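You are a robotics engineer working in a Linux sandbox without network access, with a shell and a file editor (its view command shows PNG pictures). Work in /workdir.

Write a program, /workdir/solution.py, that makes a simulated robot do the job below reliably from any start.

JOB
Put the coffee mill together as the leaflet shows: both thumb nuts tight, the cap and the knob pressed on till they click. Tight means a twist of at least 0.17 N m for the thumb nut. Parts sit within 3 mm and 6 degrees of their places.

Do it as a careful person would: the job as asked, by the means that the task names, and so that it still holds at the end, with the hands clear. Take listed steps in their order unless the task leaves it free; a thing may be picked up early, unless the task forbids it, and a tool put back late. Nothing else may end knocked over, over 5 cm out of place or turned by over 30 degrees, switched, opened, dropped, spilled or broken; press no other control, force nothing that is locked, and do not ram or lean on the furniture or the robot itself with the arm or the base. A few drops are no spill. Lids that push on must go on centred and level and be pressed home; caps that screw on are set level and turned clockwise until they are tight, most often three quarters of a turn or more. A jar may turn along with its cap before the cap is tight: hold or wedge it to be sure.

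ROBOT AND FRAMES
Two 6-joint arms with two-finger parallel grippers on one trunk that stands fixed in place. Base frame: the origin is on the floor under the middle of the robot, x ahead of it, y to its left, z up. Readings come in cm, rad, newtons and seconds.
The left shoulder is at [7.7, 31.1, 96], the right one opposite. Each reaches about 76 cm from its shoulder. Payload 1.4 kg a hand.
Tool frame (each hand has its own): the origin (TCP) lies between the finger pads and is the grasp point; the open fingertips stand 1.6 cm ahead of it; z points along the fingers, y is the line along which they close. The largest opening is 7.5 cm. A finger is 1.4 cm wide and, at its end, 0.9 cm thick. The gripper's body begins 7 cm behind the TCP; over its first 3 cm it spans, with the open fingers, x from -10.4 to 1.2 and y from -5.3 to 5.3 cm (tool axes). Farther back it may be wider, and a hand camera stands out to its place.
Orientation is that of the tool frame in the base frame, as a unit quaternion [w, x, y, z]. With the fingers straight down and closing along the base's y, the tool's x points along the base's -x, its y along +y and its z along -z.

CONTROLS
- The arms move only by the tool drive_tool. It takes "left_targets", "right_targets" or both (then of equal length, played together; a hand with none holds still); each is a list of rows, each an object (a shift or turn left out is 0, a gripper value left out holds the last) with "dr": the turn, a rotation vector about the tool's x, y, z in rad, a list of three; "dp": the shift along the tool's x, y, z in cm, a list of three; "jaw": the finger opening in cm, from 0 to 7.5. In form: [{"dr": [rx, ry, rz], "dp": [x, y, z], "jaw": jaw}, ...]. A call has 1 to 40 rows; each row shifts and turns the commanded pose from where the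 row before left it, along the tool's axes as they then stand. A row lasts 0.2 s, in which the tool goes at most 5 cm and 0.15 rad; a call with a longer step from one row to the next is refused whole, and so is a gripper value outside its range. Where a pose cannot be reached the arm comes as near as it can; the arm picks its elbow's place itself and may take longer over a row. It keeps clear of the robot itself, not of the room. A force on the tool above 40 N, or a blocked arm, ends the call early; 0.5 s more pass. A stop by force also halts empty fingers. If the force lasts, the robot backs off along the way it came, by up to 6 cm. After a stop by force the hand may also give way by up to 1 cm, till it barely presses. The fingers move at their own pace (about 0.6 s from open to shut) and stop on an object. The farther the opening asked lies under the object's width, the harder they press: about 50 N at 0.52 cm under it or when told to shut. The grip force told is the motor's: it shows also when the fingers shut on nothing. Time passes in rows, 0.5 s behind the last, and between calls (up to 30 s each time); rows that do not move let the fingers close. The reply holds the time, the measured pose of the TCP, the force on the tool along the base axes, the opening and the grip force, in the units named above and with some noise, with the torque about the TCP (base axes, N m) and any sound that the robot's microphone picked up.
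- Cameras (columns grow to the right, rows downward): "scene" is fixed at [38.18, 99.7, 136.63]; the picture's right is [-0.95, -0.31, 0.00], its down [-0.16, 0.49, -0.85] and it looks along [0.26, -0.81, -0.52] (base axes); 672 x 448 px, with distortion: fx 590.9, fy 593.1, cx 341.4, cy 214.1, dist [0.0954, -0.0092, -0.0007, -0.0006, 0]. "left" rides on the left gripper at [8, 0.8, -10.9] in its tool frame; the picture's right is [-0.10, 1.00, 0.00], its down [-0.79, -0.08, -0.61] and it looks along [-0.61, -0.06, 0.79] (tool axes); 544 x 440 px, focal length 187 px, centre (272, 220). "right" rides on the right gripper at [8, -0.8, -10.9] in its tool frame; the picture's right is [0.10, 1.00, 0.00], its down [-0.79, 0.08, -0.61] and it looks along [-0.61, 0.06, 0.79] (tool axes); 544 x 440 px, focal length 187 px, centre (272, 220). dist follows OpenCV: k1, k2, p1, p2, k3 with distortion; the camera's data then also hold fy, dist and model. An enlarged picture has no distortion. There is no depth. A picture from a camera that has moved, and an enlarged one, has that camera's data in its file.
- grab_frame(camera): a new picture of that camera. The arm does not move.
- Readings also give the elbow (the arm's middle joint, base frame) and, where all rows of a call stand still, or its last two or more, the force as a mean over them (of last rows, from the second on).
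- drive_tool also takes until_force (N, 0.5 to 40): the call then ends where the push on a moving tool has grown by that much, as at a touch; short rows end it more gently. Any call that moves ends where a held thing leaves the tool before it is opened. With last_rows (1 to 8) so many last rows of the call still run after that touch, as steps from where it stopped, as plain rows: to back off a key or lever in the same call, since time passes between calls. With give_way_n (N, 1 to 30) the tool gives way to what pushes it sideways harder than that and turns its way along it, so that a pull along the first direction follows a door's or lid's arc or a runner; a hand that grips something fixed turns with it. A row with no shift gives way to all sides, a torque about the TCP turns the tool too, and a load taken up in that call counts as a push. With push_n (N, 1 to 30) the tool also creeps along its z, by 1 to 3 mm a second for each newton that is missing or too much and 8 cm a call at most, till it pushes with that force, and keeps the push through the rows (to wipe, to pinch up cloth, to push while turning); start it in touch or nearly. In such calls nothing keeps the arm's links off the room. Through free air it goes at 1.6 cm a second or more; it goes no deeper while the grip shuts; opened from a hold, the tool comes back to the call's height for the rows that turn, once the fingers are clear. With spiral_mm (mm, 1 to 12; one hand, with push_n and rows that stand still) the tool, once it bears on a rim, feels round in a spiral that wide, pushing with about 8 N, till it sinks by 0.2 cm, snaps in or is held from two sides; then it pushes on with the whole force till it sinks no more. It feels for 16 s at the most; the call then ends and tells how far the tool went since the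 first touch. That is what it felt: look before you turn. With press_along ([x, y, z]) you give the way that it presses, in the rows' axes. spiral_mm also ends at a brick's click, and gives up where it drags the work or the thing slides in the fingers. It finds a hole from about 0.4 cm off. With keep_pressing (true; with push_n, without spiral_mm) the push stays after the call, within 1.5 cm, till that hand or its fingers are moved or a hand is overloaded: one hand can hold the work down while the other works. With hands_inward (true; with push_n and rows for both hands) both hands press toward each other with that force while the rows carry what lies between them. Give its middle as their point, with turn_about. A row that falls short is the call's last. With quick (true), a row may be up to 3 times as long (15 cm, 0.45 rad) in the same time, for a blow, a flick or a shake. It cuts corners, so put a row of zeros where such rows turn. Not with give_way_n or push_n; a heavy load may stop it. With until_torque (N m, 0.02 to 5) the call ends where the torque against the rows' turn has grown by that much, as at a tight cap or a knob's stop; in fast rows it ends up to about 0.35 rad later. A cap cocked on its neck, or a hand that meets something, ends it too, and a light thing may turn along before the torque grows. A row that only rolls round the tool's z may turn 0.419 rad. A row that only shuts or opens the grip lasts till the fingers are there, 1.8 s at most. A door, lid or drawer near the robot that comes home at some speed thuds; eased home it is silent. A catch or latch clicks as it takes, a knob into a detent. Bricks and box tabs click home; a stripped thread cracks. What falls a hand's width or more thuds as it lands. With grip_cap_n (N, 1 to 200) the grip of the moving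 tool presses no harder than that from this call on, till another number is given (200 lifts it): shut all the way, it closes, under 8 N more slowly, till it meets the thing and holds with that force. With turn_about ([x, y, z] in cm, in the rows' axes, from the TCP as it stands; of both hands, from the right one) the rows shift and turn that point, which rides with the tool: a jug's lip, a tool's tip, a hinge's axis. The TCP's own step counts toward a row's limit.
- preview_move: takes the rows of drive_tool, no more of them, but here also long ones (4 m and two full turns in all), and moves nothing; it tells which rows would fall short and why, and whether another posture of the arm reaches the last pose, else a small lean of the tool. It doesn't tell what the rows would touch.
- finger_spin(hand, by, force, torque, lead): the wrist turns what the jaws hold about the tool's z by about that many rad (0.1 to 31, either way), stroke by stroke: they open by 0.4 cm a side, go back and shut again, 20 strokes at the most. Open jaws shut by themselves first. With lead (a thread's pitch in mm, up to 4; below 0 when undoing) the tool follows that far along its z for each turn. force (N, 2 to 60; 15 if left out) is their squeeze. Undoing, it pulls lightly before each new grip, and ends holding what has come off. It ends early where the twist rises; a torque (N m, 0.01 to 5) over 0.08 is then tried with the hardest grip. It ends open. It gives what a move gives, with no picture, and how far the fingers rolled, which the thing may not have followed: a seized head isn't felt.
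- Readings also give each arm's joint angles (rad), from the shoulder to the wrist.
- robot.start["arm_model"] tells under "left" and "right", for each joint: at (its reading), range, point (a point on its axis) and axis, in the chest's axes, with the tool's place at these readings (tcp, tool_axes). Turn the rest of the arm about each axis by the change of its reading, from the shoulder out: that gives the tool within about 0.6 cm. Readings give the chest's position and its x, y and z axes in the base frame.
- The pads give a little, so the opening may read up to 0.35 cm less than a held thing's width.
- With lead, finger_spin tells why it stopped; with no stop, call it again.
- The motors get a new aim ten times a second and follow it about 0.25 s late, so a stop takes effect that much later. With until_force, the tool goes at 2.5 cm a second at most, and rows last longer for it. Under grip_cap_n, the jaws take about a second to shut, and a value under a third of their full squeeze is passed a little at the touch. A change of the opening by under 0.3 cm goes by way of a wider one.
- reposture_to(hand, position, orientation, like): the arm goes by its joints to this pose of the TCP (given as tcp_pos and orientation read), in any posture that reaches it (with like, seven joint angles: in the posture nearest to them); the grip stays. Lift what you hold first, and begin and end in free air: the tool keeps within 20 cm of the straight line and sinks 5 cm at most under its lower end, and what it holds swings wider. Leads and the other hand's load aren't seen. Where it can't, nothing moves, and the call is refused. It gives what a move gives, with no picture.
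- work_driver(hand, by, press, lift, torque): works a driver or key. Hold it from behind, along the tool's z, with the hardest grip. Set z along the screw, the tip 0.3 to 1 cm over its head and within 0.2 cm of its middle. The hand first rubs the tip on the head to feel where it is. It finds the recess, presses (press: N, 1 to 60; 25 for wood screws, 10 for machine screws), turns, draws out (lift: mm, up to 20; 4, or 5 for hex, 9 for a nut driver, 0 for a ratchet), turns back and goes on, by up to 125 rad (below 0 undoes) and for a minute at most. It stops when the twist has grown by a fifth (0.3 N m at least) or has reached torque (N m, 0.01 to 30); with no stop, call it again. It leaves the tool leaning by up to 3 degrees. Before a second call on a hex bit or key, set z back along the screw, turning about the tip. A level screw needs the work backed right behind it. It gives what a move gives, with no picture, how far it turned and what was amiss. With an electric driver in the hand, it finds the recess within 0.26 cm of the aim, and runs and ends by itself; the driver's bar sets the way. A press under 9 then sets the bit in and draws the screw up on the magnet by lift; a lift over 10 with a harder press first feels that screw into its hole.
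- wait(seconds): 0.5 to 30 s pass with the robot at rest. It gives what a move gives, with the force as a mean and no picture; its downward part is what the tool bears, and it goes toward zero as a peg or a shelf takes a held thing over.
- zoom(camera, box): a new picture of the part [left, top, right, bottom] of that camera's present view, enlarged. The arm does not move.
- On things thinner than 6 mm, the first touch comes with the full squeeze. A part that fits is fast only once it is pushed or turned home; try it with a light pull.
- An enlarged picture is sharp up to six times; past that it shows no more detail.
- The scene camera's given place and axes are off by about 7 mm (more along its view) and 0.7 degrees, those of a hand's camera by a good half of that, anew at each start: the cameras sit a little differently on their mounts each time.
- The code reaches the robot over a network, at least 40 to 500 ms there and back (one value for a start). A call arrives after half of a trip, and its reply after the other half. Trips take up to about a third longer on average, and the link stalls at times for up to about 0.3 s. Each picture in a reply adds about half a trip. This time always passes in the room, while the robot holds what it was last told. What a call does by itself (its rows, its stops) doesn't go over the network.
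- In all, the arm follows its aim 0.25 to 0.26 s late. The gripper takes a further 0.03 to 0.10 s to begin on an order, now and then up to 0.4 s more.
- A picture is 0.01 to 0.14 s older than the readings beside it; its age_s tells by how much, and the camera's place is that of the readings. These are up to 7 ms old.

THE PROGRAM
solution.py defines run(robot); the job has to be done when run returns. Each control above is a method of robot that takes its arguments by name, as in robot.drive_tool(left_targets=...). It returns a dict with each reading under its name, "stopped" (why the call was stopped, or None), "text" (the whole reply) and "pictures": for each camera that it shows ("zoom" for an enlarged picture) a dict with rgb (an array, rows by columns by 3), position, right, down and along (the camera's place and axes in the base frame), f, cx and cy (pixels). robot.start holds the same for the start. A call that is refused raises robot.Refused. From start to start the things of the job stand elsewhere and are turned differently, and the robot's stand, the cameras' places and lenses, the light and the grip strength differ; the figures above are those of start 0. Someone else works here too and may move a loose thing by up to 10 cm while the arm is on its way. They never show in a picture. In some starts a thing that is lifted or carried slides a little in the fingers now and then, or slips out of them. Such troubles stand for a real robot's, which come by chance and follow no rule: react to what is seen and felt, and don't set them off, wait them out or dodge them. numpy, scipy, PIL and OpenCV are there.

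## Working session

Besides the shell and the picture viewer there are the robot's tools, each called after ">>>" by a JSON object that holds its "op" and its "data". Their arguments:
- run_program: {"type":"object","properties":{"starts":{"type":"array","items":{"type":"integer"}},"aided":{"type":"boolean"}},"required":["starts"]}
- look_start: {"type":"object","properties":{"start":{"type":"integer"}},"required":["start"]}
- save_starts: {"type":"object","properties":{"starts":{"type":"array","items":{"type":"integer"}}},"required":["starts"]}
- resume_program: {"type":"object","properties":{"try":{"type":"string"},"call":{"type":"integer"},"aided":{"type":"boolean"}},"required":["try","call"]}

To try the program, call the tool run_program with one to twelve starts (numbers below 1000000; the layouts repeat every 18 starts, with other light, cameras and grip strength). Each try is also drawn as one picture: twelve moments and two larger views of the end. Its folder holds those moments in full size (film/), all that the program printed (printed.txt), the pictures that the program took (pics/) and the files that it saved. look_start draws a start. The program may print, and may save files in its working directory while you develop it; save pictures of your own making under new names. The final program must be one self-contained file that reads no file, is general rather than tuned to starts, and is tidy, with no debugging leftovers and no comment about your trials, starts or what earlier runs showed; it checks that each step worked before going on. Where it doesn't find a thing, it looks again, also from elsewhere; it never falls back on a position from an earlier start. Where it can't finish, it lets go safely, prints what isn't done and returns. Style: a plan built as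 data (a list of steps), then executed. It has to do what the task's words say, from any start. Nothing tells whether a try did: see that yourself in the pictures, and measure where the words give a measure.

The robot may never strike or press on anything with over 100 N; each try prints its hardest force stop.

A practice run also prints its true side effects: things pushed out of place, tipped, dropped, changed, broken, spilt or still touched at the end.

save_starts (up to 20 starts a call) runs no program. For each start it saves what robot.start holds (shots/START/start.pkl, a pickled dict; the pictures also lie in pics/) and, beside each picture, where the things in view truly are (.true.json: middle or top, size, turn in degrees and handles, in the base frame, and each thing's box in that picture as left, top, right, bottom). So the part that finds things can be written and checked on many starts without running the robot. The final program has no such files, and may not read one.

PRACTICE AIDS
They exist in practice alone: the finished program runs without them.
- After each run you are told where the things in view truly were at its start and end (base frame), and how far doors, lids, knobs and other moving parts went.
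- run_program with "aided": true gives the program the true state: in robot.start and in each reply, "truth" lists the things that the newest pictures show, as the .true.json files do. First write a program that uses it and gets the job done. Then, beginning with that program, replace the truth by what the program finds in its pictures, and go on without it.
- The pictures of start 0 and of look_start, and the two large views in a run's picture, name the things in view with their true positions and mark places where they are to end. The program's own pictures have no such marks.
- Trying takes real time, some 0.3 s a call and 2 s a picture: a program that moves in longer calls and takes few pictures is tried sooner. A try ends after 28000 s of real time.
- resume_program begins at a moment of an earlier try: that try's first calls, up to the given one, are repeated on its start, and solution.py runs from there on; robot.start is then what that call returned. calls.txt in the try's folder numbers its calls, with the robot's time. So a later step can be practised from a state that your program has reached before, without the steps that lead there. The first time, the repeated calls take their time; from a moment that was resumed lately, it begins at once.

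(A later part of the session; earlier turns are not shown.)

```bash
cd /workdir; cat src/b_fit.py; cat build.py lg.sh; ls runs/024_start42 runs/024_start42/ov | head -30
```

```text
# ---------------------------------------------------------------- fitting shapes to pictures

def spread(shift, turn):
    """Information matrix for standard deviations of shift (cm) and turn (degrees) along a body's own axes."""
    return np.diag(np.r_[np.broadcast_to(shift, 3), np.broadcast_to(turn, 3) * DEG] ** -2.0)


class Body:
    """A pose in its parent's frame, or in the base frame, with an optional shape."""

    def __init__(self, name, shape=None, T=None, parent=None):
        self.name, self.shape, self.parent = name, shape, parent
        self.T = np.eye(4) if T is None else T

    def chain(self):
        return [self] + (self.parent.chain() if self.parent else [])

    @property
    def world(self):
        return self.parent.world @ self.T if self.parent else self.T

    @property
    def place(self):
        return self.world[:3, 3]

    def attach(self, parent):
        T = self.world
        self.parent, self.T = parent, inv(parent.world) @ T if parent else T


class Picture:
    """An undistorted picture taken by a camera body, with its colour gradients."""

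    def __init__(self, data, camera):
        self.camera, self.rgb, self.f = camera, data["rgb"], float(data["f"])
        self.centre = np.array([data["cx"] - 0.5, data["cy"] - 0.5])
        self.size = np.array(self.rgb.shape[1::-1])
        self.smooth = cv2.GaussianBlur(self.rgb.astype(np.float32), (0, 0), 0.8)
        self.gx = cv2.Sobel(self.smooth, -1, 1, 0, scale=1 / 8)
        self.gy = cv2.Sobel(self.smooth, -1, 0, 1, scale=1 / 8)
        self.grain = float(np.quantile(np.linalg.norm(self.gx[::3, ::3], axis=2), 0.3))
        self.maps = {}

    def pixels(self, local):
        return self.centre + self.f * local[..., :2] / np.maximum(local[..., 2:], 0.5)

    def project(self, points):
        return self.pixels(apply(inv(self.camera.world), points))

    def inside(self, uv, margin=3):
        return ((uv > margin) & (uv < self.size - 1 - margin)).all(-1)

    @staticmethod
    def read(image, uv):
        return cv2.remap(image, uv.astype(np.float32), None, cv2.INTER_LINEAR, borderMode=cv2.BORDER_REPLICATE)

    def strength(self, rise, brightness):
        ratio = np.maximum(rise, 0) / (1.2 * self.grain + 0.25 + 0.008 * brightness)
        return ratio ** 2 / (ratio ** 2 + 2)

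    def crossings(self, uv, normals, width):
        """The sharp edges along short lines through the points: their offsets and strengths."""
        steps = np.arange(-width - 3, width + 4)
        line = uv[:, None] + steps[:, None] * normals[:, None]
        side = 1.5 * normals[:, None, ::-1] * [1, -1]
        gx, gy = (sum(self.read(g, line + k * side) for k in (-1, 0, 1)) / 3 for g in (self.gx, self.gy))
        nx, ny = normals.T[:, :, None, None].astype(np.float32)
        across = np.linalg.norm(gx * nx + gy * ny, axis=2)
        along = np.linalg.norm(gy * nx - gx * ny, axis=2)[:, 3:-3]
        mid, before, after = across[:, 3:-3], across[:, 2:-4], across[:, 4:-2]
        rise = mid - np.minimum(across[:, :-6], across[:, 6:]) - 1.2 * along
        weight = self.strength(rise, self.read(self.smooth, line[:, 3:-3]).mean(2)) * ((mid >= before) & (mid > after))
        weight *= self.inside(line[:, 3:-3], 1) * (0.4 + 0.6 * mid / (mid.max(1, keepdims=True) + 1e-6))
        offset = steps[3:-3] + np.clip(0.5 * (before - after) / np.minimum(before - 2 * mid + after, -1e-6), -0.5, 0.5)
        best = np.argsort(-weight, axis=1)[:, :5]
        return np.take_along_axis(offset, best, 1), np.take_along_axis(weight, best, 1)

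    def edge_maps(self, slack):
        """For eight directions, how strong an edge lies within slack pixels of each pixel."""
        if not self.maps:
            xx, xy, yy = (self.gx ** 2).sum(2), (self.gx * self.gy).sum(2), (self.gy ** 2).sum(2)
            size = np.sqrt(xx + yy)
            rise = size - cv2.morphologyEx(size, cv2.MORPH_OPEN, np.ones((7, 7), np.uint8))
            strong = self.strength(0.7 * rise, self.smooth.mean(2))
            angle = np.arctan2(2 * xy, xx - yy)
            self.maps[0] = [(255 * strong * np.clip(4 * np.cos(angle - k * math.pi / 4) - 2.6, 0, 1)).astype(np.uint8)
                            for k in range(8)]
        if slack not in self.maps:
            disc = cv2.getStructuringElement(cv2.MORPH_ELLIPSE, (2 * slack + 1,) * 2)
            self.maps[slack] = [cv2.blur(cv2.dilate(layer, disc), (slack | 1,) * 2) for layer in self.maps[0]]
        return np.asarray(self.maps[slack])

    def near_edge(self, uv, radius):
        """Which of the pixels have a clear edge within the radius."""
        distance = cv2.distanceTransform((self.edge_maps(1).max(0) < 150).astype(np.uint8), cv2.DIST_L2, 3)
        return distance[tuple(np.clip(uv, 0, self.size - 1).astype(int).T[::-1])] < radius


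class Outline:
    """Points spread evenly over those edges of a body that a picture should show."""

    def __init__(self, picture, body, others=(), count=250):
        self.picture, self.body = picture, body
        shape, eye = body.shape, picture.camera.place
        view = inv(picture.camera.world) @ body.world
        ends = shape.points[shape.edges_from(inv(view)[:3, 3])]
        depths = apply(view, ends)[..., 2:]
        ends = ends + (ends[:, ::-1] - ends) * np.clip((4 - depths) / (np.abs(depths[:, ::-1] - depths) + 1e-9), 0, 1)
        uv = picture.pixels(apply(view, ends))
        lengths = np.linalg.norm(uv[:, 1] - uv[:, 0], axis=1) * (depths > 4).any(1)[:, 0]
        lengths *= ((uv.max(1) > 0) & (uv.min(1) < picture.size)).all(1)
        total = np.cumsum(lengths) + 1e-9
        marks = np.arange(0.5, total[-1], max(2.5, total[-1] / (4 * count)))
        which = np.searchsorted(total, marks)
        a, b = ends[which, 0], ends[which, 1]
        points = a + ((total[which] - marks) / lengths[which])[:, None] * (b - a)
        keep = np.flatnonzero(picture.inside(picture.pixels(apply(view, points))))
        for other in [body] + [o for o in others if o is not body]:
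            if len(keep):
                back = inv(other.world)
                keep = keep[~other.shape.hides(apply(back, eye), apply(back @ body.world, points[keep]))]
        if len(keep) > count:
            keep = keep[np.linspace(0, len(keep) - 1, count).astype(int)]
        self.points = points[keep]
        self.tangents = ((b - a) / np.linalg.norm(b - a, axis=1, keepdims=True))[keep]

    def __len__(self):
        return len(self.points)

    def project(self):
        view = inv(self.picture.camera.world) @ self.body.world
        local = apply(view, self.points)
        uv = self.picture.pixels(local)
        run = self.picture.pixels(local + 0.01 * self.tangents @ view[:3, :3].T) - uv
        return local, uv, run[:, ::-1] * [1, -1] / (np.linalg.norm(run, axis=1, keepdims=True) + 1e-12)

    def search(self, width):
        local, self.uv, self.normals = self.project()
        self.scale = self.picture.f / max(float(np.median(local[:, 2])), 2.0)
        self.width = int(np.clip(width * self.scale, 3, 40))
        self.offsets, self.weights = self.picture.crossings(self.uv, self.normals, self.width)

    def misfit(self, sigma):
        """Per point, the softly chosen distance to an edge in pixels and the trust in it."""
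        self.local, uv, _ = self.project()
        gaps = self.offsets - ((uv - self.uv) * self.normals).sum(1, keepdims=True)
        likely = self.weights * np.exp(-0.5 * (gaps / sigma) ** 2)
        total = likely.sum(1)
        return (likely * gaps).sum(1) / (total + 1e-9), total / (total + 0.15)

    def pull(self):
        """How each point's pixel distance changes with its position in the base frame."""
        depth = np.maximum(self.local[:, 2:], 0.5)
        back = -(self.normals * self.local[:, :2]).sum(1, keepdims=True) / depth
        return self.picture.f / depth * np.c_[self.normals, back] @ self.picture.camera.world[:3, :3].T

    def jacobian(self, free):
        pull, points = self.pull(), apply(self.body.world, self.points)
        J = np.zeros((len(self), 6 * len(free)))
        for k, body in enumerate(free):
            sign = (body in self.body.chain()) - (body in self.picture.camera.chain())
            if sign:
                T = body.world
                J[:, 6 * k:6 * k + 6] = sign * np.c_[pull @ T[:3, :3], np.cross(points - T[:3, 3], pull) @ T[:3, :3]]
        return J

    def scores(self, shifts, slack):
        """Edge support for the body under each shift (base frame), with slack in cm."""
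        local, _, normals = self.project()
        picture = self.picture
        maps = picture.edge_maps(int(np.clip(round(slack * picture.f / np.median(local[:, 2])), 1, 12)))
        layer = np.round(np.arctan2(normals[:, 1], normals[:, 0]) * 8 / math.pi).astype(int) % 8
        moves = (shifts @ picture.camera.world[:3, :3]).astype(np.float32)
        uv = picture.pixels(local.astype(np.float32) + moves[:, None])
        u, v = np.clip(uv + 0.5, 0, picture.size - 1).astype(int).transpose(2, 0, 1)
        return (maps[layer, v, u] * picture.inside(uv, 1)).mean(1) / 255


class Fit:
    """Moves the free bodies until the edges of the seen ones match the pictures.

    views: (picture, body) pairs; priors: body -> (expected pose, information matrix);
    width: how far the edges may be off at first, in cm.
    """

    def __init__(self, views, priors, others=(), width=0.3):
        self.free = list(priors)
        self.covariance = np.linalg.inv(self.prior(priors)[0])
        for band in [w for w in (width, width / 3) if w > 0.1] + [0.06]:
            self.outlines = [o for o in (Outline(picture, body, others) for picture, body in views) if len(o) > 5]
            for outline in self.outlines:
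                outline.search(band)
            for share in (0.5, 0.5, 0.35, 0.25, 0.18, 0.12):
                self.step(priors, share)
        self.support = {}
        for outline in self.outlines:
            trust = outline.misfit(self.noise(outline) + 0.3)[1]
            self.support.setdefault(outline.body, []).append(trust)

    @staticmethod
    def noise(outline):
        return math.hypot(0.5, 0.012 * outline.scale)

    def prior(self, priors):
        H, g = np.zeros((6 * len(self.free),) * 2), np.zeros(6 * len(self.free))
        for k, body in enumerate(self.free):
            expected, information = priors[body]
            part = slice(6 * k, 6 * k + 6)
            H[part, part], g[part] = information, information @ to_twist(inv(body.T) @ expected)
        return H, g

    def step(self, priors, share):
        H, g = self.prior(priors)
        for outline in self.outlines:
            sigma = max(share * outline.width, self.noise(outline))
            gaps, trust = outline.misfit(sigma)
            J = outline.jacobian(self.free)
            weights = trust / sigma ** 2 * min(0.5, 40 / len(outline))
            H += J.T @ (J * weights[:, None])
            g += J.T @ (gaps * weights)
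        self.covariance = np.linalg.inv(H)
        for body, change in zip(self.free, (self.covariance @ g).reshape(-1, 6)):
            body.T = body.T @ from_twist(change)

    def match(self, *bodies):
        """The share of the bodies' visible edges that were found, from 0 to about 0.85."""
        trust = np.concatenate([[]] + [trust for body in bodies for trust in self.support.get(body, [])])
        return float(trust.mean()) if len(trust) > 15 else 0.0

    def information(self, body):
        k = 6 * self.free.index(body)
        return np.linalg.inv(self.covariance[k:k + 6, k:k + 6])


def best_of(body, starts, attempt, riders=()):
    """Tries a fit from each first pose of a body, and leaves it and the riders as the best one has them.

    attempt gives a score and a fit; so does this.
    """
    bodies, results = [body, *riders], []
    first = [rider.T for rider in riders]
    for start in starts:
        for each, T in zip(bodies, [start] + first):
            each.T = T
        results.append((*attempt(), [each.T for each in bodies]))
    score, fit, poses = max(results, key=lambda result: result[0], default=(0.0, None, [body.T] + first))
    for each, T in zip(bodies, poses):
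        each.T = T
    return score, fit
import glob,sys
src=''.join(open(f).read() for f in sorted(glob.glob('/workdir/src/*.py')))
if len(sys.argv)>1:
    src+='\n\nDEV_ARGS=%r\n'%(sys.argv[2:],)+open('/workdir/devhook.py').read()
open('/workdir/solution.py','w').write(src)
#!/bin/bash
# lg.sh run from to
awk -v a=$2 -v b=$3 '{n=substr($1,2)+0; if($1~/^\[/) c=n; if(c>=a&&c<=b) print}' /workdir/runs/$1/log.txt | grep -v -E "${4:-zzzz}" | sed -E 's/ +/ /g; s/\[ /[/g; s/ \]/]/g' | cut -c1-${W:-210}
runs/024_start42:
calls.txt
film
film.png
log.txt
ov
pics
printed.txt
replies.pkl
solution.py
st

runs/024_start42/ov:
0013_examine_grounds_cup.jpg
0014_examine_spindle.jpg
0015_examine_ring_burr.jpg
0016_examine_cone_burr.jpg
0017_examine_thumb_nut.jpg
0018_examine_thumb_nut.jpg
0019_examine_thumb_nut.jpg
0020_examine_thumb_nut.jpg
0021_examine_coil_spring.jpg
0022_examine_spindle_cap.jpg
0027_examine_hopper.jpg
0028_examine_crank.jpg
0029_examine_hopper_cover.jpg
0030_examine_setting_ring.jpg
0031_examine_crank_knob.jpg
0032_examine_spindle_cap.jpg
0035_examine_grounds_cup.jpg
```

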